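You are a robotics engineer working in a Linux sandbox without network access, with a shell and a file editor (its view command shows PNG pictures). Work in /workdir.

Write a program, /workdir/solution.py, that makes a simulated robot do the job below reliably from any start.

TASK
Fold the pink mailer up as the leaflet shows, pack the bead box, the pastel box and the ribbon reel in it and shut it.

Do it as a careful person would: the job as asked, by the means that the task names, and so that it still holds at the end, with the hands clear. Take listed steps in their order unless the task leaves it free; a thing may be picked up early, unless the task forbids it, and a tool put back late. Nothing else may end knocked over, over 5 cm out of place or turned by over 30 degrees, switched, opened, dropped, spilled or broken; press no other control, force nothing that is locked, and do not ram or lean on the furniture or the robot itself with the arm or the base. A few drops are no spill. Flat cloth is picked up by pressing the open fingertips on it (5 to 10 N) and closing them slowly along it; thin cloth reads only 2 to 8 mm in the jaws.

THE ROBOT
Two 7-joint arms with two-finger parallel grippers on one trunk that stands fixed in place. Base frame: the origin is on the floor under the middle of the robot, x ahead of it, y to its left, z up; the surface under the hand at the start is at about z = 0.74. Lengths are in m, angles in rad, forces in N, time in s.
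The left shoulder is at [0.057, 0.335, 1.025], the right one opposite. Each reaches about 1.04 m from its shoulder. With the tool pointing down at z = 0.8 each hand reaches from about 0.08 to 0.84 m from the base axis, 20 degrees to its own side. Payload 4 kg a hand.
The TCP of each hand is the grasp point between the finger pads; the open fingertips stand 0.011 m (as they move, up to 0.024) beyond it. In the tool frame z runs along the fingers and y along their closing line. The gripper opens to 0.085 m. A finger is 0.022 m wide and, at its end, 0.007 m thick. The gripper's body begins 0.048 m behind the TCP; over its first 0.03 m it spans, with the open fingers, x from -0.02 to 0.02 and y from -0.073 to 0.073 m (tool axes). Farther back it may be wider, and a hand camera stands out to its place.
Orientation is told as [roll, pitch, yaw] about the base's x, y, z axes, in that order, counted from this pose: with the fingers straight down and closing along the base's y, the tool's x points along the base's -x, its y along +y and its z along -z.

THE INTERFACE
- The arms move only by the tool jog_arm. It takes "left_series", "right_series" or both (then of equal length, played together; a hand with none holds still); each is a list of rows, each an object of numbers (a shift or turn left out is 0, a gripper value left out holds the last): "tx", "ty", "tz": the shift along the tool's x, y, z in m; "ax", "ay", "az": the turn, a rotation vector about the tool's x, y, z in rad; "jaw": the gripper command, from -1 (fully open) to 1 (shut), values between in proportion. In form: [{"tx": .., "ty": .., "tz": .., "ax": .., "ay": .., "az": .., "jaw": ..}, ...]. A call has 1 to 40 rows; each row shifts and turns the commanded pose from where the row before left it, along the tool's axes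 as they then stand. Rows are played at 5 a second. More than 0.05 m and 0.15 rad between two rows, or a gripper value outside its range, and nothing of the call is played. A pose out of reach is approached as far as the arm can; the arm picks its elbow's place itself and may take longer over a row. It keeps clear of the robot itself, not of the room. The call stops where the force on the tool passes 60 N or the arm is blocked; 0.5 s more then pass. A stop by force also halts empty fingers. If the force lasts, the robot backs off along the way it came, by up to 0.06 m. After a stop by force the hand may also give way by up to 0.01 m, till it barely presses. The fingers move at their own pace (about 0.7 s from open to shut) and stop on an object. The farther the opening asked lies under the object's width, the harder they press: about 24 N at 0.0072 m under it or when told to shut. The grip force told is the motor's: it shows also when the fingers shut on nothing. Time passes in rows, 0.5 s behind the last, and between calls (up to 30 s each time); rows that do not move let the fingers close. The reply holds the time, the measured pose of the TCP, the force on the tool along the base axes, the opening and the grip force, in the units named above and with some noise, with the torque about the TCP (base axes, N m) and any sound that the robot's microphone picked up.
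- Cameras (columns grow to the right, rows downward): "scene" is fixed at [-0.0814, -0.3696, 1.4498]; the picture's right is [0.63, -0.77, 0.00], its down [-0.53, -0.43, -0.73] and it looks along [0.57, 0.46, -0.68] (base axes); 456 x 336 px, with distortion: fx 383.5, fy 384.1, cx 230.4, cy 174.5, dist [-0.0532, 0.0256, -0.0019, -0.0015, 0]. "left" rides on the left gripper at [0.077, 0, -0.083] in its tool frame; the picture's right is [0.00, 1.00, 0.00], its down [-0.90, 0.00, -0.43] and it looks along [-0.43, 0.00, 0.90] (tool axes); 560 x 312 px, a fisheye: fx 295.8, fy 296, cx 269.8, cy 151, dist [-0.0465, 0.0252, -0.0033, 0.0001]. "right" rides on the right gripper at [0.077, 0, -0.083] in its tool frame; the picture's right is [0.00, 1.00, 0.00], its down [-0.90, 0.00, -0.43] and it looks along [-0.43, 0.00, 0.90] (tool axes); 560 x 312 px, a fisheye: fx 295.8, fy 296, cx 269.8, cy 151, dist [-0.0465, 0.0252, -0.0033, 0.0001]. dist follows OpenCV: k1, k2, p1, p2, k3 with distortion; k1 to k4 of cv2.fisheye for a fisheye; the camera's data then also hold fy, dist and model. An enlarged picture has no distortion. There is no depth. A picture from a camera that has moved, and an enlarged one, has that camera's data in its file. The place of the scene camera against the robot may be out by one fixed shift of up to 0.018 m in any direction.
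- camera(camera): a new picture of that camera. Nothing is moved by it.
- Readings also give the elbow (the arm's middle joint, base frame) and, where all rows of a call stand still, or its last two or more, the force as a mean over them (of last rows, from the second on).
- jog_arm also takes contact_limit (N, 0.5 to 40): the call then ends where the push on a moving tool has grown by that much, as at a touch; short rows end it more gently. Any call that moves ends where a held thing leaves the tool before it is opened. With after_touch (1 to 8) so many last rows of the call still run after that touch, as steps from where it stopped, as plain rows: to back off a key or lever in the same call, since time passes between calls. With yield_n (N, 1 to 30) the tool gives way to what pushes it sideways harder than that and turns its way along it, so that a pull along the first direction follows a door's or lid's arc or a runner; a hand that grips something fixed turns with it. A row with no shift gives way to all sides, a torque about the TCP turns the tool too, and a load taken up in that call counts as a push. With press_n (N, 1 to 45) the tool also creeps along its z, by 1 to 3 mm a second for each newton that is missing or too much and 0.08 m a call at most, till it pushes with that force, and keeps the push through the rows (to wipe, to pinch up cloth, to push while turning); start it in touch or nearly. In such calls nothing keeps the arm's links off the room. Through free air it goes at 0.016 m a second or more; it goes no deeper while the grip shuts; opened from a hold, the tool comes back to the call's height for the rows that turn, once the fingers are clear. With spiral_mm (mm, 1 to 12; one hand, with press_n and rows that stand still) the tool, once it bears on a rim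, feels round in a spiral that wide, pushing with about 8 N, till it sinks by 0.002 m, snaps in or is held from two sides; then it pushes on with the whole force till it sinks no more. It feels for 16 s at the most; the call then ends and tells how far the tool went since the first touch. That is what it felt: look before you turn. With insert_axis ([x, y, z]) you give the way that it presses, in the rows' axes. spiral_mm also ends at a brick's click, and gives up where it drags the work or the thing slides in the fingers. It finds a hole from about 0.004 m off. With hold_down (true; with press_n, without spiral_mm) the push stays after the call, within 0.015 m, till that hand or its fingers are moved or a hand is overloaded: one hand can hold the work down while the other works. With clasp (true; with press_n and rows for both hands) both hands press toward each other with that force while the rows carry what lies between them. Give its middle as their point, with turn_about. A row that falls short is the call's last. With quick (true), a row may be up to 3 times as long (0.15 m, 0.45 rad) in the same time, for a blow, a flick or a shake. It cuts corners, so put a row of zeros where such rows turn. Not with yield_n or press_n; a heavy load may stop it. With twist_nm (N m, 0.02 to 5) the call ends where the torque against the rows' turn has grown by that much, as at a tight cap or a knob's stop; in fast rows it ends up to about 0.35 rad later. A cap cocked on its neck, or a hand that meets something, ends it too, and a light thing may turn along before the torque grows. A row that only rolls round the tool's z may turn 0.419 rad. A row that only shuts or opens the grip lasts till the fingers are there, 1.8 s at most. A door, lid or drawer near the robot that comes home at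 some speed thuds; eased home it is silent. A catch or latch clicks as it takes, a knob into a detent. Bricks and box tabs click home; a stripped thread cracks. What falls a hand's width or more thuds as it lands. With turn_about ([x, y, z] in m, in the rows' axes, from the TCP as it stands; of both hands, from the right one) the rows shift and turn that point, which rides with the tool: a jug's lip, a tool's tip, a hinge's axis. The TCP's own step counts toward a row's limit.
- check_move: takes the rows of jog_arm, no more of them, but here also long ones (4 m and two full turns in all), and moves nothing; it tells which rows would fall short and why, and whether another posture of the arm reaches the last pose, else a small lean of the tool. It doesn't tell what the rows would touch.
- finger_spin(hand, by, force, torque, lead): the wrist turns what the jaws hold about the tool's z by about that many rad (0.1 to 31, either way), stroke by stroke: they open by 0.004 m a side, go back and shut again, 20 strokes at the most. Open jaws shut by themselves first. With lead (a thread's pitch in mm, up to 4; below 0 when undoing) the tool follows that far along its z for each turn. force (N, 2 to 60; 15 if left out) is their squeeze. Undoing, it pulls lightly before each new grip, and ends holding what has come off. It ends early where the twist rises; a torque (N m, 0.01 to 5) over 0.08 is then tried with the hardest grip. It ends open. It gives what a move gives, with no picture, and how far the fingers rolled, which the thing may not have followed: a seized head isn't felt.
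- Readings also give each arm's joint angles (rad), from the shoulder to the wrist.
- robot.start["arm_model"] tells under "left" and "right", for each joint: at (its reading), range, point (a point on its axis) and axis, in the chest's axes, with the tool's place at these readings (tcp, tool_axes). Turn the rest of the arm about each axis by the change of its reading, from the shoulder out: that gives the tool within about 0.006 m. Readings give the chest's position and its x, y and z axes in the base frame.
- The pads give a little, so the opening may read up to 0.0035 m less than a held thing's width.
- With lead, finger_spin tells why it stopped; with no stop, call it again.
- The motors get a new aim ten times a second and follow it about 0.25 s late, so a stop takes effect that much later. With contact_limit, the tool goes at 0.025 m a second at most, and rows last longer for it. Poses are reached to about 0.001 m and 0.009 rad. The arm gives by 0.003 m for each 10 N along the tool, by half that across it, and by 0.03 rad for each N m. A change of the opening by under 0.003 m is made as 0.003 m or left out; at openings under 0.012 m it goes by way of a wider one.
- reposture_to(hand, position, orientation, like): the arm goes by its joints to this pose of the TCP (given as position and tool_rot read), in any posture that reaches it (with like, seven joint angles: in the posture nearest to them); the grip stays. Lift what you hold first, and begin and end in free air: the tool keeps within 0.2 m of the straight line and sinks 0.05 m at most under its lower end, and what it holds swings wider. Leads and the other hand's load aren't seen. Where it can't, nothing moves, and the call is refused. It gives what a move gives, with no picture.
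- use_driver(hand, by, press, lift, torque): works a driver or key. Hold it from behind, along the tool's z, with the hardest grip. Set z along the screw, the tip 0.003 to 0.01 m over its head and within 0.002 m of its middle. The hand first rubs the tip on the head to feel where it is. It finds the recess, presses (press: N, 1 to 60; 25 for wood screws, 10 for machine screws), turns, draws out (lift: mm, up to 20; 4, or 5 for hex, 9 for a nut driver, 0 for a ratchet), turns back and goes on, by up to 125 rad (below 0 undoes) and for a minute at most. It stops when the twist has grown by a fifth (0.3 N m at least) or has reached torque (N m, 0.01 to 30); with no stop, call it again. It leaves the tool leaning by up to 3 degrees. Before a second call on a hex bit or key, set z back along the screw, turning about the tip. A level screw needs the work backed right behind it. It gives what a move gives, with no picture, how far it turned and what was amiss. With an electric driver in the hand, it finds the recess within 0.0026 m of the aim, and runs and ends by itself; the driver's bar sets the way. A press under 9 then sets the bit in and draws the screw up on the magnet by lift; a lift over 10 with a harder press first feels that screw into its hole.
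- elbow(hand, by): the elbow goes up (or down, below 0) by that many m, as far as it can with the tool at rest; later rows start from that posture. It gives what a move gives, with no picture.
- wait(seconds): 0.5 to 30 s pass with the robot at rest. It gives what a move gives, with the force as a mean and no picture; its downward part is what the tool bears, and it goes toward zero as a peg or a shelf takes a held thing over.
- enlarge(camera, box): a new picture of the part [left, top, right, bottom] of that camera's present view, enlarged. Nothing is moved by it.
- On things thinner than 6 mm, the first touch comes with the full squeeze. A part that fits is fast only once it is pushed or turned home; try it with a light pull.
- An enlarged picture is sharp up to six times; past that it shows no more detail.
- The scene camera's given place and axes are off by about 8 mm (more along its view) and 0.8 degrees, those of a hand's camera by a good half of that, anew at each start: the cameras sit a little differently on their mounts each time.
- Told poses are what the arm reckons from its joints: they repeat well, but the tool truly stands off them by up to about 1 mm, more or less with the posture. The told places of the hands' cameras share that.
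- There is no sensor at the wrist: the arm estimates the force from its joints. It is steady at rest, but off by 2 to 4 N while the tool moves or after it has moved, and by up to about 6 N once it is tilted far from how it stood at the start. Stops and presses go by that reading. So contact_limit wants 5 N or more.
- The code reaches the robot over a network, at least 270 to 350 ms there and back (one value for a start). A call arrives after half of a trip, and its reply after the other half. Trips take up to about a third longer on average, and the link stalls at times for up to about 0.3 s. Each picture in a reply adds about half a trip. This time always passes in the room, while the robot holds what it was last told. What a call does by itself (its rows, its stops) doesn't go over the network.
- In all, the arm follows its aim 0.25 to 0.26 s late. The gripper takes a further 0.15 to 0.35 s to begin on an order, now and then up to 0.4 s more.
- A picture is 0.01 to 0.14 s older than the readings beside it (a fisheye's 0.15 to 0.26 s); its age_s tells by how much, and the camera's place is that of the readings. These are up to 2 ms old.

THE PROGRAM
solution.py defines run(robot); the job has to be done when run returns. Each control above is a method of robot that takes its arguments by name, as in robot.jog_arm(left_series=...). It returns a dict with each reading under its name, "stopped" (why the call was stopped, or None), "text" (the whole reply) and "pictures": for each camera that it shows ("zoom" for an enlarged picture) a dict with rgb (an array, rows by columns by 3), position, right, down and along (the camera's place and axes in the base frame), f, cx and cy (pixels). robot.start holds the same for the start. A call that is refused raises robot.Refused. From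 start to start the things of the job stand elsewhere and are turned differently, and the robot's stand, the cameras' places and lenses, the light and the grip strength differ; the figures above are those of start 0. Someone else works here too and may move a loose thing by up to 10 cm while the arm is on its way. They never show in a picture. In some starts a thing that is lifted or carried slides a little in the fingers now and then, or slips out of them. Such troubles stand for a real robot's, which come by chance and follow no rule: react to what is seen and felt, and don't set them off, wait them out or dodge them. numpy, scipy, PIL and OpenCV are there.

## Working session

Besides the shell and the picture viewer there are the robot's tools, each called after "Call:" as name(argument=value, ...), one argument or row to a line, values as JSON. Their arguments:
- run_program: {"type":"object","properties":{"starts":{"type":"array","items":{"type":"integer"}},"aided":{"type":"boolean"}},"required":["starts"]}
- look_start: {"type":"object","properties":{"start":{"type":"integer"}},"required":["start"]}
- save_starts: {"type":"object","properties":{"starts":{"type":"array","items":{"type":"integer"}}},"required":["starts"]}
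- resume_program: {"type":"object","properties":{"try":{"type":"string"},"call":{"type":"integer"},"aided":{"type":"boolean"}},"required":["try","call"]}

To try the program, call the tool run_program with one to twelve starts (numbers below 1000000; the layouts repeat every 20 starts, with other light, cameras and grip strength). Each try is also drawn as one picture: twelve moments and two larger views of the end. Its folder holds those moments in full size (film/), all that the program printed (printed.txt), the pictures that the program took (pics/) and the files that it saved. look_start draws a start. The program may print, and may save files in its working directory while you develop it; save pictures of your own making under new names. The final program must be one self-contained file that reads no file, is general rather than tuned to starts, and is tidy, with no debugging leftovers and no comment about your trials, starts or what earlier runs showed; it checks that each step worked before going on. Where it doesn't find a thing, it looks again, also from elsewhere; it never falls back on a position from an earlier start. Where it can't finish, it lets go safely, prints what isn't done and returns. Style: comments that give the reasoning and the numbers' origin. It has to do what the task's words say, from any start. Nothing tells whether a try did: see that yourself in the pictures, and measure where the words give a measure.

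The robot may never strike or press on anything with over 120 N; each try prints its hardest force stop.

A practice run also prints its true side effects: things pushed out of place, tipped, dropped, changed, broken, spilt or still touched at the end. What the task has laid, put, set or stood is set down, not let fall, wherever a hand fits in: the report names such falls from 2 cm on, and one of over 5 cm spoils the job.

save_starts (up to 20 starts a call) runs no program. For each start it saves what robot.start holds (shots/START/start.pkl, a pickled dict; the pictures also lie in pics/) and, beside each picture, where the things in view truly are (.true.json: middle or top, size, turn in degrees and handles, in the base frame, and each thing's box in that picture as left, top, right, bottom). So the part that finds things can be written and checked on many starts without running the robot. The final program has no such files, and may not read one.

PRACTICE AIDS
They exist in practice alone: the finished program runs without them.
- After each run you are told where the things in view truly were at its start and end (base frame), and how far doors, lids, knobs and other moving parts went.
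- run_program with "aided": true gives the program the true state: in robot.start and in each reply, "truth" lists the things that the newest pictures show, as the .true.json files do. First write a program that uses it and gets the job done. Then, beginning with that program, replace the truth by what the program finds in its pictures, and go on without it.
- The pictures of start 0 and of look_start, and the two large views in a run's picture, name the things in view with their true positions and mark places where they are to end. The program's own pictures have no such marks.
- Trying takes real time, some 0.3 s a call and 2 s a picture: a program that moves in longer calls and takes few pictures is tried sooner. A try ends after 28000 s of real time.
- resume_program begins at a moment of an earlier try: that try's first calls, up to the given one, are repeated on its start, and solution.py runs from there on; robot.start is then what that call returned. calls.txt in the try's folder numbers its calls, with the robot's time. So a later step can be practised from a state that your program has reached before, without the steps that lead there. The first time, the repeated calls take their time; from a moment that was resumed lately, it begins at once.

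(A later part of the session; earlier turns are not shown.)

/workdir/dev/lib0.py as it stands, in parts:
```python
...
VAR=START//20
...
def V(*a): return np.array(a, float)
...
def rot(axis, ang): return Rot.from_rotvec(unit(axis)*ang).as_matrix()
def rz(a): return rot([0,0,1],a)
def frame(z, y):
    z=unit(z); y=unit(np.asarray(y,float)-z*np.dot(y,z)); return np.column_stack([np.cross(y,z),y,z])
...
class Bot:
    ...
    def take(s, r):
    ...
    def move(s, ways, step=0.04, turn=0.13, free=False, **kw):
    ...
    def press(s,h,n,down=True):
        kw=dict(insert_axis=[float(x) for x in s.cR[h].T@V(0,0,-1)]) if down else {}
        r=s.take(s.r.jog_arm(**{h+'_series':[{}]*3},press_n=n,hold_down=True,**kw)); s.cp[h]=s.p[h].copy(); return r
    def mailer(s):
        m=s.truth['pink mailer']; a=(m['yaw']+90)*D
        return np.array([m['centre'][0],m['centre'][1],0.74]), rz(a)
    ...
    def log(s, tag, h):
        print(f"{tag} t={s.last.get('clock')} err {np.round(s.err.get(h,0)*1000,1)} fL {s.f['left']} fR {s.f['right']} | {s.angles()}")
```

Call:
run_program(
  starts=[11,21,51,71],
  aided=true,
)

```text
start 11: the program ran to its end; ended at 23 s after 12 calls; force stops 0; side effects: order box is still touched; picture: runs/013_start11/film.png
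truly, at the start (base frame, m): pink mailer middle [0.406, 0.041, 0.741], turned -82.0 degrees; bead box middle [0.427, -0.313, 0.749], turned 42.0 degrees; pink mailer inside top [0.41, 0.041, 0.743], turned -82.0 degrees; pastel box middle [0.556, 0.334, 0.748], turned -3.0 degrees; ribbon reel middle [0.589, -0.267, 0.749], turned 51.0 degrees; pink mailer left back ear middle [0.479, 0.168, 0.741], turned to 0.0 degrees (shut 90.0, open 0.0); pink mailer left lid wing middle [0.57, 0.169, 0.741], turned to 0.0 degrees (shut 90.0, open 0.0); pink mailer left outer wall middle [0.389, 0.165, 0.741], turned to -0.0 degrees (shut 90.0, open 0.0); pink mailer left wall top middle [0.385, 0.199, 0.741], turned to 0.0 degrees (shut 90.0, open 0.0); pink mailer left inner wall middle [0.38, 0.233, 0.741], turned to 0.0 degrees (shut 90.0, open 0.0); pink mailer back wall middle [0.495, 0.053, 0.741], turned to -0.0 degrees (shut 90.0, open 0.0); pink mailer lid middle [0.584, 0.064, 0.741], turned to -0.0 degrees (shut 90.0, open 0.0); pink mailer tuck flap middle [0.668, 0.076, 0.741], turned to -0.0 degrees (shut 90.0, open 0.0); pink mailer right inner wall middle [0.431, -0.152, 0.741], turned to 0.0 degrees (shut 90.0, open 0.0); pink mailer left front ear middle [0.302, 0.144, 0.741], turned to -0.0 degrees (shut 90.0, open 0.0); pink mailer right wall top middle [0.427, -0.118, 0.741], turned to 0.0 degrees (shut 90.0, open 0.0)
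truly, at the end (base frame, m): pink mailer middle [0.409, 0.042, 0.741], turned -83.0 degrees; bead box middle [0.427, -0.313, 0.749], turned 42.0 degrees; pink mailer inside top [0.413, 0.043, 0.743], turned -83.0 degrees; pastel box middle [0.556, 0.334, 0.748], turned -3.0 degrees; ribbon reel middle [0.589, -0.267, 0.749], turned 51.0 degrees; pink mailer front wall middle [0.32, 0.031, 0.741], turned to 0.0 degrees (shut 90.0, open 0.0); pink mailer left front ear middle [0.306, 0.146, 0.742], turned to 0.1 degrees (shut 90.0, open 0.0); pink mailer back wall middle [0.499, 0.054, 0.741], turned to 0.0 degrees (shut 90.0, open 0.0); pink mailer left outer wall middle [0.393, 0.166, 0.741], turned to 0.0 degrees (shut 90.0, open 0.0); pink mailer right outer wall middle [0.425, -0.082, 0.742], turned to 0.4 degrees (shut 90.0, open 0.0); pink mailer right front ear middle [0.336, -0.084, 0.742], turned to 0.0 degrees (shut 90.0, open 0.0); pink mailer left back ear middle [0.483, 0.169, 0.742], turned to 0.0 degrees (shut 90.0, open 0.0); pink mailer left wall top middle [0.389, 0.201, 0.742], turned to -0.0 degrees (shut 90.0, open 0.0); pink mailer right back ear middle [0.512, -0.062, 0.742], turned to 0.0 degrees (shut 90.0, open 0.0); pink mailer right wall top middle [0.43, -0.116, 0.742], turned to -0.0 degrees (shut 90.0, open 0.0); pink mailer left inner wall middle [0.385, 0.235, 0.742], turned to -0.0 degrees (shut 90.0, open 0.0)
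truly, parts that move: pink mailer left back ear turns from 90 (shut) to 0 (open) degrees: 0 at the start, 0 to 0 on the way, 0 at the end; pink mailer left lid wing turns from 90 (shut) to 0 (open) degrees: 0 at the start, 0 to 0 on the way, 0 at the end; pink mailer left outer wall turns from 90 (shut) to 0 (open) degrees: -0 at the start, -0 to 0.2 on the way, 0 at the end; pink mailer left wall top turns from 90 (shut) to 0 (open) degrees: 0 at the start, 0 to 0 on the way, -0 at the end; pink mailer left inner wall turns from 90 (shut) to 0 (open) degrees: 0 at the start, 0 to 0 on the way, -0 at the end; pink mailer back wall turns from 90 (shut) to 0 (open) degrees: -0 at the start, -0 to -0 on the way, 0 at the end; pink mailer lid turns from 90 (shut) to 0 (open) degrees: -0 at the start, -0 to -0 on the way, -0 at the end; pink mailer tuck flap turns from 90 (shut) to 0 (open) degrees: -0 at the start, -0 to -0 on the way, -0 at the end
0.10000000000013642
a t=10.8 err [-3.5  0.6  0.3] fL [-6.7  0.9  3.4] fR [-1.3 -4.1 18.3] | M 407,41,0 y8 t0 | 
roll t=12.6 err [-0.7  0.4 -0.1] fL [-0.5  0.5  1.4] fR [-0.7 -2.9 19.5] | M 408,42,0 y8 t0 | 
flat t=14.0 err [0.1 0.2 0.2] fL [0.2 0.1 2.1] fR [-0.9 -2.9 19.5] | M 408,42,0 y8 t0 | 
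yaw t=17.3 err [-1.4 -5.   4.1] fL [-5.1 -8.3  9.4] fR [ 0.3 -2.3 18.9] | M 409,42,0 y7 t0 | 
tilt t=18.3 err [ 1.3 -3.2  2.2] fL [-6.8 -6.1 10.9] fR [ 0.3 -2.5 19.2] | M 409,42,0 y7 t0 | 
in t=20.6 err [ 3.9  1.6 -1.8] fL [0.5 1.2 3.6] fR [ 0.2 -2.3 19. ] | M 409,42,0 y7 t0 | 
in t=22.4 err [ 9.1  1.1 -6.9] fL [-0.7  0.3  2.2] fR [ 0.4 -2.6 19. ] | M 409,42,0 y7 t0 |

start 21: the program ran to its end; ended at 16 s after 9 calls; force stops 0; side effects: order box is still touched; picture: runs/013_start21/film.png
truly, at the start (base frame, m): pink mailer middle [0.341, 0.018, 0.741], turned -92.0 degrees; bead box middle [0.488, -0.244, 0.749], turned -156.0 degrees; pink mailer inside top [0.345, 0.018, 0.743], turned -92.0 degrees; pastel box middle [0.445, 0.274, 0.748], turned -97.0 degrees; ribbon reel middle [0.58, -0.181, 0.749], turned 131.0 degrees; pink mailer left back ear middle [0.434, 0.132, 0.741], turned to 0.0 degrees (shut 90.0, open 0.0); pink mailer left lid wing middle [0.524, 0.118, 0.741], turned to 0.0 degrees (shut 90.0, open 0.0); pink mailer right lid wing middle [0.519, -0.092, 0.741], turned to 0.0 degrees (shut 90.0, open 0.0); pink mailer left outer wall middle [0.345, 0.143, 0.741], turned to -0.0 degrees (shut 90.0, open 0.0); pink mailer back wall middle [0.432, 0.015, 0.741], turned to -0.0 degrees (shut 90.0, open 0.0); pink mailer left wall top middle [0.346, 0.178, 0.741], turned to 0.0 degrees (shut 90.0, open 0.0); pink mailer right back ear middle [0.427, -0.101, 0.741], turned to 0.0 degrees (shut 90.0, open 0.0); pink mailer left inner wall middle [0.347, 0.212, 0.741], turned to 0.0 degrees (shut 90.0, open 0.0); pink mailer lid middle [0.521, 0.013, 0.741], turned to -0.0 degrees (shut 90.0, open 0.0); pink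 mailer right inner wall middle [0.336, -0.176, 0.741], turned to 0.0 degrees (shut 90.0, open 0.0); pink mailer right wall top middle [0.337, -0.142, 0.741], turned to 0.0 degrees (shut 90.0, open 0.0)
truly, at the end (base frame, m): pink mailer middle [0.345, 0.018, 0.741], turned -92.0 degrees; bead box middle [0.488, -0.244, 0.749], turned -156.0 degrees; pink mailer inside top [0.349, 0.018, 0.743], turned -92.0 degrees; pastel box middle [0.445, 0.274, 0.748], turned -97.0 degrees; ribbon reel middle [0.58, -0.181, 0.749], turned 131.0 degrees; pink mailer front wall middle [0.254, 0.021, 0.741], turned to 0.0 degrees (shut 90.0, open 0.0); pink mailer left front ear middle [0.259, 0.137, 0.741], turned to 0.0 degrees (shut 90.0, open 0.0); pink mailer back wall middle [0.435, 0.015, 0.742], turned to 0.0 degrees (shut 90.0, open 0.0); pink mailer left outer wall middle [0.349, 0.143, 0.742], turned to 0.2 degrees (shut 90.0, open 0.0); pink mailer right outer wall middle [0.341, -0.107, 0.742], turned to 0.3 degrees (shut 90.0, open 0.0); pink mailer right front ear middle [0.252, -0.095, 0.742], turned to 0.0 degrees (shut 90.0, open 0.0); pink mailer left back ear middle [0.438, 0.131, 0.742], turned to 0.0 degrees (shut 90.0, open 0.0); pink mailer left wall top middle [0.35, 0.178, 0.742], turned to -0.0 degrees (shut 90.0, open 0.0); pink mailer right back ear middle [0.43, -0.101, 0.742], turned to 0.0 degrees (shut 90.0, open 0.0); pink mailer right wall top middle [0.339, -0.142, 0.742], turned to -0.0 degrees (shut 90.0, open 0.0); pink mailer left inner wall middle [0.351, 0.212, 0.742], turned to -0.0 degrees (shut 90.0, open 0.0)
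truly, parts that move: pink mailer left back ear turns from 90 (shut) to 0 (open) degrees: 0 at the start, 0 to 0 on the way, 0 at the end; pink mailer left lid wing turns from 90 (shut) to 0 (open) degrees: 0 at the start, 0 to 0 on the way, 0 at the end; pink mailer right lid wing turns from 90 (shut) to 0 (open) degrees: 0 at the start, 0 to 0 on the way, 0 at the end; pink mailer left outer wall turns from 90 (shut) to 0 (open) degrees: -0 at the start, -0 to 0.2 on the way, 0.2 at the end; pink mailer back wall turns from 90 (shut) to 0 (open) degrees: -0 at the start, -0 to -0 on the way, 0 at the end; pink mailer left wall top turns from 90 (shut) to 0 (open) degrees: 0 at the start, 0 to 0 on the way, -0 at the end; pink mailer right back ear turns from 90 (shut) to 0 (open) degrees: 0 at the start, 0 to 0 on the way, 0 at the end; pink mailer left inner wall turns from 90 (shut) to 0 (open) degrees: 0 at the start, 0 to 0 on the way, -0 at the end
a t=9.7 err [-0.4 -0.7  0.9] fL [ 0.6 -0.6 -1.2] fR [-2.2 -4.5 20. ] | M 341,18,0 y-2 t0 | 
a t=11.2 err [-2.7  0.1  0.5] fL [-4.3  1.  -1.1] fR [-2.1 -4.4 19.5] | M 341,18,0 y-2 t0 | 
a t=12.7 err [-4.1  0.7 -1. ] fL [-6.9  1.5 -2.3] fR [-1.  -4.3 19.1] | M 343,18,0 y-2 t0 | FW5.6
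in t=14.3 err [-0.  -0.   0.5] fL [ 1.2  0.5 -2.3] fR [-0.1 -5.5 20.9] | M 345,18,0 y-2 t0 | 
in t=16.1 err [-0.5 -0.8  1.4] fL [ 1.5 -0.4 -1.2] fR [-0.2 -5.1 20.8] | M 345,18,0 y-2 t0 |

start 51: the program ran to its end; ended at 23 s after 14 calls; force stops 0; side effects: order box is still touched; picture: runs/013_start51/film.png
truly, at the start (base frame, m): pink mailer middle [0.406, 0.041, 0.741], turned -82.0 degrees; bead box middle [0.427, -0.313, 0.749], turned 42.0 degrees; pink mailer inside top [0.41, 0.041, 0.743], turned -82.0 degrees; pastel box middle [0.556, 0.334, 0.748], turned -3.0 degrees; ribbon reel middle [0.589, -0.267, 0.749], turned 51.0 degrees; pink mailer left back ear middle [0.479, 0.168, 0.741], turned to 0.0 degrees (shut 90.0, open 0.0); pink mailer left lid wing middle [0.57, 0.169, 0.741], turned to 0.0 degrees (shut 90.0, open 0.0); pink mailer left outer wall middle [0.389, 0.165, 0.741], turned to -0.0 degrees (shut 90.0, open 0.0); pink mailer left wall top middle [0.385, 0.199, 0.741], turned to 0.0 degrees (shut 90.0, open 0.0); pink mailer back wall middle [0.495, 0.053, 0.741], turned to -0.0 degrees (shut 90.0, open 0.0); pink mailer left inner wall middle [0.38, 0.233, 0.741], turned to 0.0 degrees (shut 90.0, open 0.0); pink mailer lid middle [0.584, 0.064, 0.741], turned to -0.0 degrees (shut 90.0, open 0.0); pink mailer tuck flap middle [0.668, 0.076, 0.741], turned to -0.0 degrees (shut 90.0, open 0.0); pink mailer left front ear middle [0.302, 0.144, 0.741], turned to -0.0 degrees (shut 90.0, open 0.0); pink mailer right inner wall middle [0.431, -0.152, 0.741], turned to 0.0 degrees (shut 90.0, open 0.0); pink mailer right wall top middle [0.427, -0.118, 0.741], turned to 0.0 degrees (shut 90.0, open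 0.0)
truly, at the end (base frame, m): pink mailer middle [0.406, 0.041, 0.741], turned -82.0 degrees; bead box middle [0.427, -0.313, 0.749], turned 42.0 degrees; pink mailer inside top [0.41, 0.042, 0.743], turned -82.0 degrees; pastel box middle [0.556, 0.334, 0.748], turned -3.0 degrees; ribbon reel middle [0.589, -0.267, 0.749], turned 51.0 degrees; pink mailer left outer wall middle [0.389, 0.165, 0.742], turned to 0.3 degrees (shut 90.0, open 0.0); pink mailer left inner wall middle [0.38, 0.234, 0.742], turned to 0.3 degrees (shut 90.0, open 0.0); pink mailer back wall middle [0.496, 0.053, 0.741], turned to 0.0 degrees (shut 90.0, open 0.0); pink mailer left back ear middle [0.479, 0.168, 0.741], turned to 0.0 degrees (shut 90.0, open 0.0); pink mailer left wall top middle [0.385, 0.2, 0.742], turned to 0.1 degrees (shut 90.0, open 0.0); pink mailer front wall middle [0.316, 0.029, 0.742], turned to 0.0 degrees (shut 90.0, open 0.0); pink mailer left front ear middle [0.302, 0.145, 0.742], turned to 0.0 degrees (shut 90.0, open 0.0); pink mailer left lid wing middle [0.571, 0.169, 0.742], turned to 0.0 degrees (shut 90.0, open 0.0); pink mailer right outer wall middle [0.422, -0.083, 0.742], turned to 0.0 degrees (shut 90.0, open 0.0); pink mailer lid middle [0.584, 0.065, 0.742], turned to -0.0 degrees (shut 90.0, open 0.0); pink mailer right back ear middle [0.51, -0.062, 0.742], turned to -0.0 degrees (shut 90.0, open 0.0)
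truly, parts that move: pink mailer left back ear turns from 90 (shut) to 0 (open) degrees: 0 at the start, 0 to 0 on the way, 0 at the end; pink mailer left lid wing turns from 90 (shut) to 0 (open) degrees: 0 at the start, 0 to 0 on the way, 0 at the end; pink mailer left outer wall turns from 90 (shut) to 0 (open) degrees: -0 at the start, -0 to 7.6 on the way, 0.3 at the end; pink mailer left wall top turns from 90 (shut) to 0 (open) degrees: 0 at the start, 0 to 8.9 on the way, 0.1 at the end; pink mailer back wall turns from 90 (shut) to 0 (open) degrees: -0 at the start, -0 to -0 on the way, 0 at the end; pink mailer left inner wall turns from 90 (shut) to 0 (open) degrees: 0 at the start, 0 to 8.4 on the way, 0.3 at the end; pink mailer lid turns from 90 (shut) to 0 (open) degrees: -0 at the start, -0 to -0 on the way, -0 at the end; pink mailer tuck flap turns from 90 (shut) to 0 (open) degrees: -0 at the start, -0 to -0 on the way, -0 at the end
0.20000000000004547
up 0 t=11.6 err [0.2 0.3 0. ] fL [-2.   5.9 -0.4] fR [-3.9 -3.4 19.5] | M 406,41,0 y8 t0 | 
[  0.3008 222.844    0.186 ]
up 6 t=13.2 err [-0.1  0.1 -0.6] fL [ 0.7  3.9 -1.3] fR [-3.8 -3.3 19.5] | M 406,41,0 y8 t0 | LIW0.9 LOW1.4 LWT1.0
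[  0.2158 222.9098   5.6   ]
up 10 t=14.8 err [ 0.5 -1.3  0.7] fL [-1.7  2.2  0.6] fR [-3.7 -3.2 19.1] | M 406,41,0 y8 t0 | LIW4.1 LOW2.9 LWT4.3
[  0.53   221.5528  16.3   ]
up 10 t=16.4 err [ 0.2 -2.7  0.2] fL [-1.5  4.6 -1.3] fR [-3.8 -3.2 19.5] | M 406,41,0 y8 t0 | LIW7.9 LOW3.8 LWT8.2
[  0.3383 218.8513  26.5   ]
up 10 t=18.0 err [ 0.2 -2.3 -0.3] fL [ 0.4  3.9 -1. ] fR [-3.8 -3.2 19.5] | M 406,41,0 y8 t0 | LIW8.4 LOW7.6 LWT8.9
[  0.2092 216.4986  36.214 ]
up 10 t=19.6 err [ 1.  -4.5  0.4] fL [ 0.   0.5 -0.2] fR [-3.8 -3.3 20. ] | M 406,41,0 y8 t0 | 
[  0.6203 211.856   46.6282]
up 10 t=21.2 err [ 1.2 -9.1 -0.5] fL [0.2 1.2 0.9] fR [-3.8 -2.8 19.5] | M 406,41,0 y8 t0 | 
[  0.5422 202.6776  56.1282]
rel t=23.0 err [-0.2  0.2  0.1] fL [-1.5 -0.1  0.4] fR [-3.7 -3.4 19.6] | M 406,41,0 y8 t0 |

start 71: the program ran to its end; ended at 22 s after 14 calls; force stops 0; side effects: order box front is still touched; picture: runs/013_start71/film.png
truly, at the start (base frame, m): pink mailer middle [0.406, 0.041, 0.741], turned -82.0 degrees; bead box middle [0.427, -0.313, 0.749], turned 42.0 degrees; pink mailer inside top [0.41, 0.041, 0.743], turned -82.0 degrees; pastel box middle [0.556, 0.334, 0.748], turned -3.0 degrees; ribbon reel middle [0.589, -0.267, 0.749], turned 51.0 degrees; pink mailer left back ear middle [0.479, 0.168, 0.741], turned to 0.0 degrees (shut 90.0, open 0.0); pink mailer left lid wing middle [0.57, 0.169, 0.741], turned to 0.0 degrees (shut 90.0, open 0.0); pink mailer left outer wall middle [0.389, 0.165, 0.741], turned to -0.0 degrees (shut 90.0, open 0.0); pink mailer left wall top middle [0.385, 0.199, 0.741], turned to 0.0 degrees (shut 90.0, open 0.0); pink mailer back wall middle [0.495, 0.053, 0.741], turned to -0.0 degrees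 (shut 90.0, open 0.0); pink mailer lid middle [0.584, 0.064, 0.741], turned to -0.0 degrees (shut 90.0, open 0.0); pink mailer left inner wall middle [0.38, 0.233, 0.741], turned to 0.0 degrees (shut 90.0, open 0.0); pink mailer tuck flap middle [0.668, 0.076, 0.741], turned to -0.0 degrees (shut 90.0, open 0.0); pink mailer left front ear middle [0.302, 0.144, 0.741], turned to -0.0 degrees (shut 90.0, open 0.0); pink mailer right lid wing middle [0.598, -0.04, 0.741], turned to 0.0 degrees (shut 90.0, open 0.0); pink mailer right inner wall middle [0.431, -0.152, 0.741], turned to 0.0 degrees (shut 90.0, open 0.0)
truly, at the end (base frame, m): pink mailer middle [0.406, 0.041, 0.742], turned -82.0 degrees; bead box middle [0.427, -0.313, 0.749], turned 42.0 degrees; pink mailer inside top [0.41, 0.041, 0.743], turned -82.0 degrees; pastel box middle [0.556, 0.334, 0.748], turned -3.0 degrees; ribbon reel middle [0.589, -0.267, 0.749], turned 51.0 degrees; pink mailer front wall middle [0.316, 0.029, 0.741], turned to 0.0 degrees (shut 90.0, open 0.0); pink mailer left front ear middle [0.302, 0.144, 0.746], turned to 9.6 degrees (shut 90.0, open 0.0); pink mailer left outer wall middle [0.389, 0.165, 0.742], turned to 0.0 degrees (shut 90.0, open 0.0); pink mailer left wall top middle [0.385, 0.199, 0.742], turned to -0.0 degrees (shut 90.0, open 0.0); pink mailer left inner wall middle [0.38, 0.233, 0.742], turned to -0.0 degrees (shut 90.0, open 0.0); pink mailer right front ear middle [0.333, -0.086, 0.742], turned to 0.0 degrees (shut 90.0, open 0.0); pink mailer back wall middle [0.496, 0.053, 0.742], turned to -0.0 degrees (shut 90.0, open 0.0); pink mailer left back ear middle [0.479, 0.168, 0.742], turned to -0.0 degrees (shut 90.0, open 0.0); pink mailer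 right outer wall middle [0.422, -0.083, 0.742], turned to -0.0 degrees (shut 90.0, open 0.0); pink mailer right wall top middle [0.427, -0.118, 0.742], turned to -0.0 degrees (shut 90.0, open 0.0); pink mailer right back ear middle [0.509, -0.063, 0.742], turned to -0.0 degrees (shut 90.0, open 0.0)
truly, parts that move: pink mailer left back ear turns from 90 (shut) to 0 (open) degrees: 0 at the start, 0 to 0 on the way, -0 at the end; pink mailer left lid wing turns from 90 (shut) to 0 (open) degrees: 0 at the start, 0 to 0 on the way, 0 at the end; pink mailer left outer wall turns from 90 (shut) to 0 (open) degrees: -0 at the start, -0 to -0 on the way, 0 at the end; pink mailer left wall top turns from 90 (shut) to 0 (open) degrees: 0 at the start, 0 to 0 on the way, -0 at the end; pink mailer back wall turns from 90 (shut) to 0 (open) degrees: -0 at the start, -0 to -0 on the way, -0 at the end; pink mailer lid turns from 90 (shut) to 0 (open) degrees: -0 at the start, -0 to -0 on the way, -0 at the end; pink mailer left inner wall turns from 90 (shut) to 0 (open) degrees: 0 at the start, 0 to 0 on the way, -0 at the end; pink mailer tuck flap turns from 90 (shut) to 0 (open) degrees: -0 at the start, -0 to -0 on the way, -0 at the end
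0.40000000000009095
up 0 t=11.1 err [ 0.1 -1.  -0.1] fL [ 1.7  6.9 -0.2] fR [ 0.2 -4.2 20.3] | M 406,41,1 y8 t0 | 
[-84.9956 143.2332   0.2312]
up 6 t=12.8 err [ 0.  -0.2 -0.6] fL [ 2.3  6.2 -1.7] fR [ 0.3 -4.1 20.2] | M 406,41,1 y8 t0 | LFE5.7
[-85.0098 143.0116   5.638 ]
up 10 t=14.4 err [ 0.2 -1.7 -0.1] fL [ 0.5  3.7 -1.3] fR [ 0.3 -4.2 20.2] | M 406,41,1 y8 t0 | LFE16.4
[-85.1229 141.2528  15.5516]
up 10 t=16.0 err [ 0.4 -4.   0.1] fL [-0.3  2.7 -0.2] fR [ 0.2 -4.  20.2] | M 406,41,1 y8 t0 | LFE27.4
[-85.2766 137.1651  25.6722]
up 10 t=17.6 err [ 0.9 -5.7  0.9] fL [ 0.9 -0.7 -0.4] fR [ 0.2 -3.9 20.1] | M 406,41,1 y8 t0 | LFE9.6
[-85.1314 131.3009  36.6   ]
up 10 t=19.2 err [  1.9 -10.8  -0.3] fL [-1.  -0.5 -1. ] fR [ 0.3 -4.1 20. ] | M 406,41,1 y8 t0 | LFE9.6
[-84.7058 120.3416  46.3002]
up 10 t=20.8 err [  1.4 -11.   -0.4] fL [ 0.6 -1.1  0.3] fR [ 0.3 -4.  20. ] | M 406,41,1 y8 t0 | LFE9.6
[-84.8975 109.2538  55.9   ]
rel t=22.0 err [-0.2 -0.3  0.5] fL [ 1.9 -1.8 -2.9] fR [ 0.3 -4.2 20.2] | M 406,41,1 y8 t0 | LFE9.6
```

```bash
cd /workdir
cat > dev/e5.py <<'EOF'
def run(robot):
    b=Bot(robot)
    c,M=b.mailer()
    W=lambda x,y,z: c+M@V(x,y,z)/1000
    Z=V(0,0,1)
    if VAR==0: Rr=M@frame(V(-0.5,0.45,-0.8),V(0,1,0)); E=V(-122,30,0); d=V(1,0,0); H=(10,20); L=63.2; name='front wall'
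    else: Rr=M@frame(V(0,0.7,-0.8),V(0,1,0)); E=V(0,222.5,0); d=V(0,-1,0); H=(0,10); L=129.2; name='left outer wall'
    tr=lambda p:(p-Rr[:,2]*0.0236,Rr,1)
    def hold(x,y,n=20):
        b.move({'right':[tr(W(x,y,-10))]},step=0.003,contact_limit=6);b.press('right',n)
    s=np.cross(Z,d)
    def tl(x,z,tilt=0,roll=0,yaw=0,u=0):
        F=frame(d*np.sin(tilt*D)-Z*np.cos(tilt*D),-d)
        R=M@rz(yaw*D)@rot(d,roll*D)@F
        lead=V(u/1000*(F[:,0]@s),-0.007,0.0236)
        return (W(*(E+d*x+s*u+Z*z))-R@lead,R,1)
    b.move({'right':[tr(W(*H,60)),tr(W(*H,14))],'left':[tl(-6,60,yaw=10,u=-10),tl(-6,8,yaw=10,u=-10)]},free=True)
    hold(*H)
    b.take(robot.camera(camera='right'))
    b.move({'left':[tl(-6,-10,yaw=10,u=-10)]},step=0.003,contact_limit=6)
    z0=(b.p['left'][2]-0.0236)*1000-740; print(z0)
    b.move({'left':[tl(3.5,z0,yaw=10,u=-10)]},step=0.003); b.log('a','left')
    b.move({'left':[tl(4,z0+6,yaw=10,roll=-15,u=-10)]},step=0.003,turn=0.08); b.log('roll','left')
    b.move({'left':[tl(4,z0+6,yaw=0,roll=-15,u=-10)]},step=0.003,turn=0.08); b.log('flat','left')
    b.move({'left':[tl(5,z0+3,yaw=-8,roll=-15,tilt=10,u=10)]},step=0.003,turn=0.08); b.log('yaw','left')
    b.move({'left':[tl(9,z0+7,yaw=-8,roll=-5,tilt=28,u=10)]},step=0.003,turn=0.08); b.log('tilt','left')
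    b.move({'left':[tl(14,z0+10,tilt=35)]},step=0.003,turn=0.08); b.log('tilt','left')
    if b.truth['pink mailer '+name]['now']<4: return
    def push(a,r=45,tilt=35):
        a=a*D; return tl(L-r*np.cos(a)-1.5*np.sin(a),1.5+r*np.sin(a)-1.5*np.cos(a),tilt=tilt)
    b.move({'left':[push(20)]},step=0.008); b.log('in','left')
    b.move({'left':[push(45)]},step=0.008); b.log('in','left')
    b.move({'left':[tl(L-75,10,tilt=35)]},step=0.015); b.log('rel','left')
    b.move({'left':[push(30),push(60),push(75),push(90)]},step=0.02); b.log('in','left')
    b.move({'left':[tl(L-55,20,tilt=35)]},step=0.02); b.log('rel','left')
    for a in (120,135):
        b.move({'left':[push(90)]+[push(x) for x in range(105,a+1,15)]},step=0.02); b.log(f'in {a}','left')
        b.move({'left':[push(x) for x in range(a-15,89,-15)]+[tl(L-40,40,tilt=35)]},step=0.02); b.log('rel','left')
    b.take(robot.wait(seconds=4)); b.log('wait','left')
EOF
cat dev/lib0.py dev/e5.py > solution.py
```

```text
(no output)
```

Call:
run_program(
  starts=[11,31],
  aided=true,
)

```text
start 11: the program ran to its end; ended at 21 s after 11 calls; force stops 0; side effects: order box is still touched; picture: runs/014_start11/film.png
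truly, at the start (base frame, m): pink mailer middle [0.406, 0.041, 0.741], turned -82.0 degrees; bead box middle [0.427, -0.313, 0.749], turned 42.0 degrees; pink mailer inside top [0.41, 0.041, 0.743], turned -82.0 degrees; pastel box middle [0.556, 0.334, 0.748], turned -3.0 degrees; ribbon reel middle [0.589, -0.267, 0.749], turned 51.0 degrees; pink mailer left back ear middle [0.479, 0.168, 0.741], turned to 0.0 degrees (shut 90.0, open 0.0); pink mailer left lid wing middle [0.57, 0.169, 0.741], turned to 0.0 degrees (shut 90.0, open 0.0); pink mailer left outer wall middle [0.389, 0.165, 0.741], turned to -0.0 degrees (shut 90.0, open 0.0); pink mailer left wall top middle [0.385, 0.199, 0.741], turned to 0.0 degrees (shut 90.0, open 0.0); pink mailer left inner wall middle [0.38, 0.233, 0.741], turned to 0.0 degrees (shut 90.0, open 0.0); pink mailer back wall middle [0.495, 0.053, 0.741], turned to -0.0 degrees (shut 90.0, open 0.0); pink mailer lid middle [0.584, 0.064, 0.741], turned to -0.0 degrees (shut 90.0, open 0.0); pink mailer tuck flap middle [0.668, 0.076, 0.741], turned to -0.0 degrees (shut 90.0, open 0.0); pink mailer right inner wall middle [0.431, -0.152, 0.741], turned to 0.0 degrees (shut 90.0, open 0.0); pink mailer left front ear middle [0.302, 0.144, 0.741], turned to -0.0 degrees (shut 90.0, open 0.0); pink mailer right wall top middle [0.427, -0.118, 0.741], turned to 0.0 degrees (shut 90.0, open 0.0)
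truly, at the end (base frame, m): pink mailer middle [0.409, 0.042, 0.741], turned -83.0 degrees; bead box middle [0.427, -0.313, 0.749], turned 42.0 degrees; pink mailer inside top [0.413, 0.043, 0.743], turned -83.0 degrees; pastel box middle [0.556, 0.334, 0.748], turned -3.0 degrees; ribbon reel middle [0.589, -0.267, 0.749], turned 51.0 degrees; pink mailer front wall middle [0.319, 0.032, 0.741], turned to 0.0 degrees (shut 90.0, open 0.0); pink mailer back wall middle [0.499, 0.053, 0.741], turned to 0.0 degrees (shut 90.0, open 0.0); pink mailer left front ear middle [0.307, 0.147, 0.742], turned to 0.0 degrees (shut 90.0, open 0.0); pink mailer left outer wall middle [0.394, 0.167, 0.741], turned to 0.0 degrees (shut 90.0, open 0.0); pink mailer left back ear middle [0.484, 0.168, 0.742], turned to 0.1 degrees (shut 90.0, open 0.0); pink mailer right outer wall middle [0.423, -0.082, 0.742], turned to 0.3 degrees (shut 90.0, open 0.0); pink mailer right back ear middle [0.511, -0.063, 0.742], turned to 0.0 degrees (shut 90.0, open 0.0); pink mailer right front ear middle [0.334, -0.083, 0.742], turned to 0.0 degrees (shut 90.0, open 0.0); pink mailer left wall top middle [0.39, 0.201, 0.742], turned to -0.0 degrees (shut 90.0, open 0.0); pink mailer lid middle [0.587, 0.063, 0.741], turned to -0.0 degrees (shut 90.0, open 0.0); pink mailer right wall top middle [0.428, -0.116, 0.742], turned to -0.0 degrees (shut 90.0, open 0.0)
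truly, parts that move: pink mailer left back ear turns from 90 (shut) to 0 (open) degrees: 0 at the start, 0 to 0.1 on the way, 0.1 at the end; pink mailer left lid wing turns from 90 (shut) to 0 (open) degrees: 0 at the start, 0 to 0 on the way, 0 at the end; pink mailer left outer wall turns from 90 (shut) to 0 (open) degrees: -0 at the start, -0 to 0.1 on the way, 0 at the end; pink mailer left wall top turns from 90 (shut) to 0 (open) degrees: 0 at the start, 0 to 0 on the way, -0 at the end; pink mailer left inner wall turns from 90 (shut) to 0 (open) degrees: 0 at the start, 0 to 0 on the way, 0 at the end; pink mailer back wall turns from 90 (shut) to 0 (open) degrees: -0 at the start, -0 to -0 on the way, 0 at the end; pink mailer lid turns from 90 (shut) to 0 (open) degrees: -0 at the start, -0 to -0 on the way, -0 at the end; pink mailer tuck flap turns from 90 (shut) to 0 (open) degrees: -0 at the start, -0 to -0 on the way, -0 at the end
0.40000000000009095
a t=10.8 err [-2.   0.  -0.1] fL [-3.8 -0.7  2.9] fR [-2.7 -4.3 20.8] | M 406,41,0 y7 t0 | 
roll t=12.4 err [ 0.2  0.2 -0.3] fL [-0.1  0.7  1.9] fR [-2.3 -3.7 20.4] | M 406,41,0 y7 t0 | 
flat t=13.8 err [-1.9  0.4  0.2] fL [-2.  -0.9  3.4] fR [-2.1 -3.7 20.3] | M 406,41,0 y7 t0 | 
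yaw t=15.2 err [-1.1  0.2  0.1] fL [-3.1  0.9  1.3] fR [-0.8 -3.  20.4] | M 407,42,0 y7 t0 | FW1.8
tilt t=17.6 err [0.9 0.6 0.1] fL [-0.4  0.4  0.8] fR [ 1.1 -1.8 19.1] | M 409,42,0 y7 t0 | FW0.5
tilt t=20.7 err [ 0.   0.1 -0.1] fL [0.2 2.1 2.6] fR [ 1.1 -1.9 19.2] | M 409,42,0 y7 t0 |

start 31: the program ran to its end; ended at 19 s after 11 calls; force stops 0; side effects: order box is still touched; order box left inner is still touched; picture: runs/014_start31/film.png
truly, at the start (base frame, m): pink mailer middle [0.406, 0.041, 0.741], turned -82.0 degrees; bead box middle [0.427, -0.313, 0.749], turned 42.0 degrees; pink mailer inside top [0.41, 0.041, 0.743], turned -82.0 degrees; pastel box middle [0.556, 0.334, 0.748], turned -3.0 degrees; ribbon reel middle [0.589, -0.267, 0.749], turned 51.0 degrees; pink mailer left back ear middle [0.479, 0.168, 0.741], turned to 0.0 degrees (shut 90.0, open 0.0); pink mailer left lid wing middle [0.57, 0.169, 0.741], turned to 0.0 degrees (shut 90.0, open 0.0); pink mailer left wall top middle [0.385, 0.199, 0.741], turned to 0.0 degrees (shut 90.0, open 0.0); pink mailer left inner wall middle [0.38, 0.233, 0.741], turned to 0.0 degrees (shut 90.0, open 0.0); pink mailer left outer wall middle [0.389, 0.165, 0.741], turned to -0.0 degrees (shut 90.0, open 0.0); pink mailer right inner wall middle [0.431, -0.152, 0.741], turned to 0.0 degrees (shut 90.0, open 0.0); pink mailer right wall top middle [0.427, -0.118, 0.741], turned to 0.0 degrees (shut 90.0, open 0.0); pink mailer back wall middle [0.495, 0.053, 0.741], turned to -0.0 degrees (shut 90.0, open 0.0); pink mailer right back ear middle [0.509, -0.063, 0.741], turned to 0.0 degrees (shut 90.0, open 0.0); pink mailer right outer wall middle [0.422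, -0.083, 0.741], turned to -0.0 degrees (shut 90.0, open 0.0); pink mailer lid middle [0.584, 0.064, 0.741], turned to -0.0 degrees (shut 90.0, open 0.0)
truly, at the end (base frame, m): pink mailer middle [0.408, 0.036, 0.741], turned -83.0 degrees; bead box middle [0.427, -0.313, 0.749], turned 42.0 degrees; pink mailer inside top [0.412, 0.036, 0.743], turned -83.0 degrees; pastel box middle [0.556, 0.334, 0.748], turned -3.0 degrees; ribbon reel middle [0.589, -0.267, 0.749], turned 51.0 degrees; pink mailer left inner wall middle [0.383, 0.228, 0.745], turned to 3.4 degrees (shut 90.0, open 0.0); pink mailer left wall top middle [0.388, 0.195, 0.742], turned to 2.5 degrees (shut 90.0, open 0.0); pink mailer back wall middle [0.498, 0.047, 0.742], turned to 0.0 degrees (shut 90.0, open 0.0); pink mailer front wall middle [0.318, 0.025, 0.742], turned to 0.1 degrees (shut 90.0, open 0.0); pink mailer left outer wall middle [0.392, 0.16, 0.741], turned to -0.0 degrees (shut 90.0, open 0.0); pink mailer right outer wall middle [0.423, -0.088, 0.742], turned to 0.4 degrees (shut 90.0, open 0.0); pink mailer right back ear middle [0.511, -0.068, 0.742], turned to 0.0 degrees (shut 90.0, open 0.0); pink mailer right front ear middle [0.334, -0.09, 0.742], turned to 0.0 degrees (shut 90.0, open 0.0); pink mailer left back ear middle [0.482, 0.162, 0.742], turned to 0.0 degrees (shut 90.0, open 0.0); pink mailer left front ear middle [0.305, 0.14, 0.742], turned to 0.0 degrees (shut 90.0, open 0.0); pink mailer right wall top middle [0.428, -0.123, 0.742], turned to -0.0 degrees (shut 90.0, open 0.0)
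truly, parts that move: pink mailer left back ear turns from 90 (shut) to 0 (open) degrees: 0 at the start, 0 to 0 on the way, 0 at the end; pink mailer left lid wing turns from 90 (shut) to 0 (open) degrees: 0 at the start, 0 to 0 on the way, 0 at the end; pink mailer left wall top turns from 90 (shut) to 0 (open) degrees: 0 at the start, 0 to 3 on the way, 2.5 at the end; pink mailer left inner wall turns from 90 (shut) to 0 (open) degrees: 0 at the start, 0 to 3.5 on the way, 3.4 at the end; pink mailer left outer wall turns from 90 (shut) to 0 (open) degrees: -0 at the start, -0 to -0 on the way, -0 at the end; pink mailer right inner wall turns from 90 (shut) to 0 (open) degrees: 0 at the start, 0 to 0 on the way, 0 at the end; pink mailer right wall top turns from 90 (shut) to 0 (open) degrees: 0 at the start, 0 to 0 on the way, -0 at the end; pink mailer back wall turns from 90 (shut) to 0 (open) degrees: -0 at the start, -0 to -0 on the way, 0 at the end
0.10000000000013642
a t=10.6 err [-0.4  2.9  0.3] fL [-1.8  6.3  1. ] fR [-2.6 -3.7 20.3] | M 406,41,0 y8 t0 | 
roll t=12.3 err [0.4 0.9 0.5] fL [0.1 2.6 1.1] fR [-2.5 -3.3 19.8] | M 406,41,0 y7 t0 | 
flat t=13.8 err [-0.6  3.4  0.4] fL [-2.4  6.3  2.2] fR [-2.4 -3.5 19.8] | M 406,41,0 y7 t0 | 
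yaw t=15.4 err [-0.1  3.   0.2] fL [-2.3  6.8  0.1] fR [-2.1 -4.  20.1] | M 406,41,0 y7 t0 | LIW0.7 LWT0.7
tilt t=17.2 err [0.6 5.4 0.2] fL [-3.1 12.1  1.5] fR [-1.7 -5.  20.5] | M 406,40,0 y7 t0 | LIW2.2 LWT1.9
tilt t=18.7 err [1.2 6.5 0.7] fL [-1.  13.   1.3] fR [-0.9 -7.2 20.8] | M 408,36,0 y7 t0 | LIW3.5 LWT3.0
```

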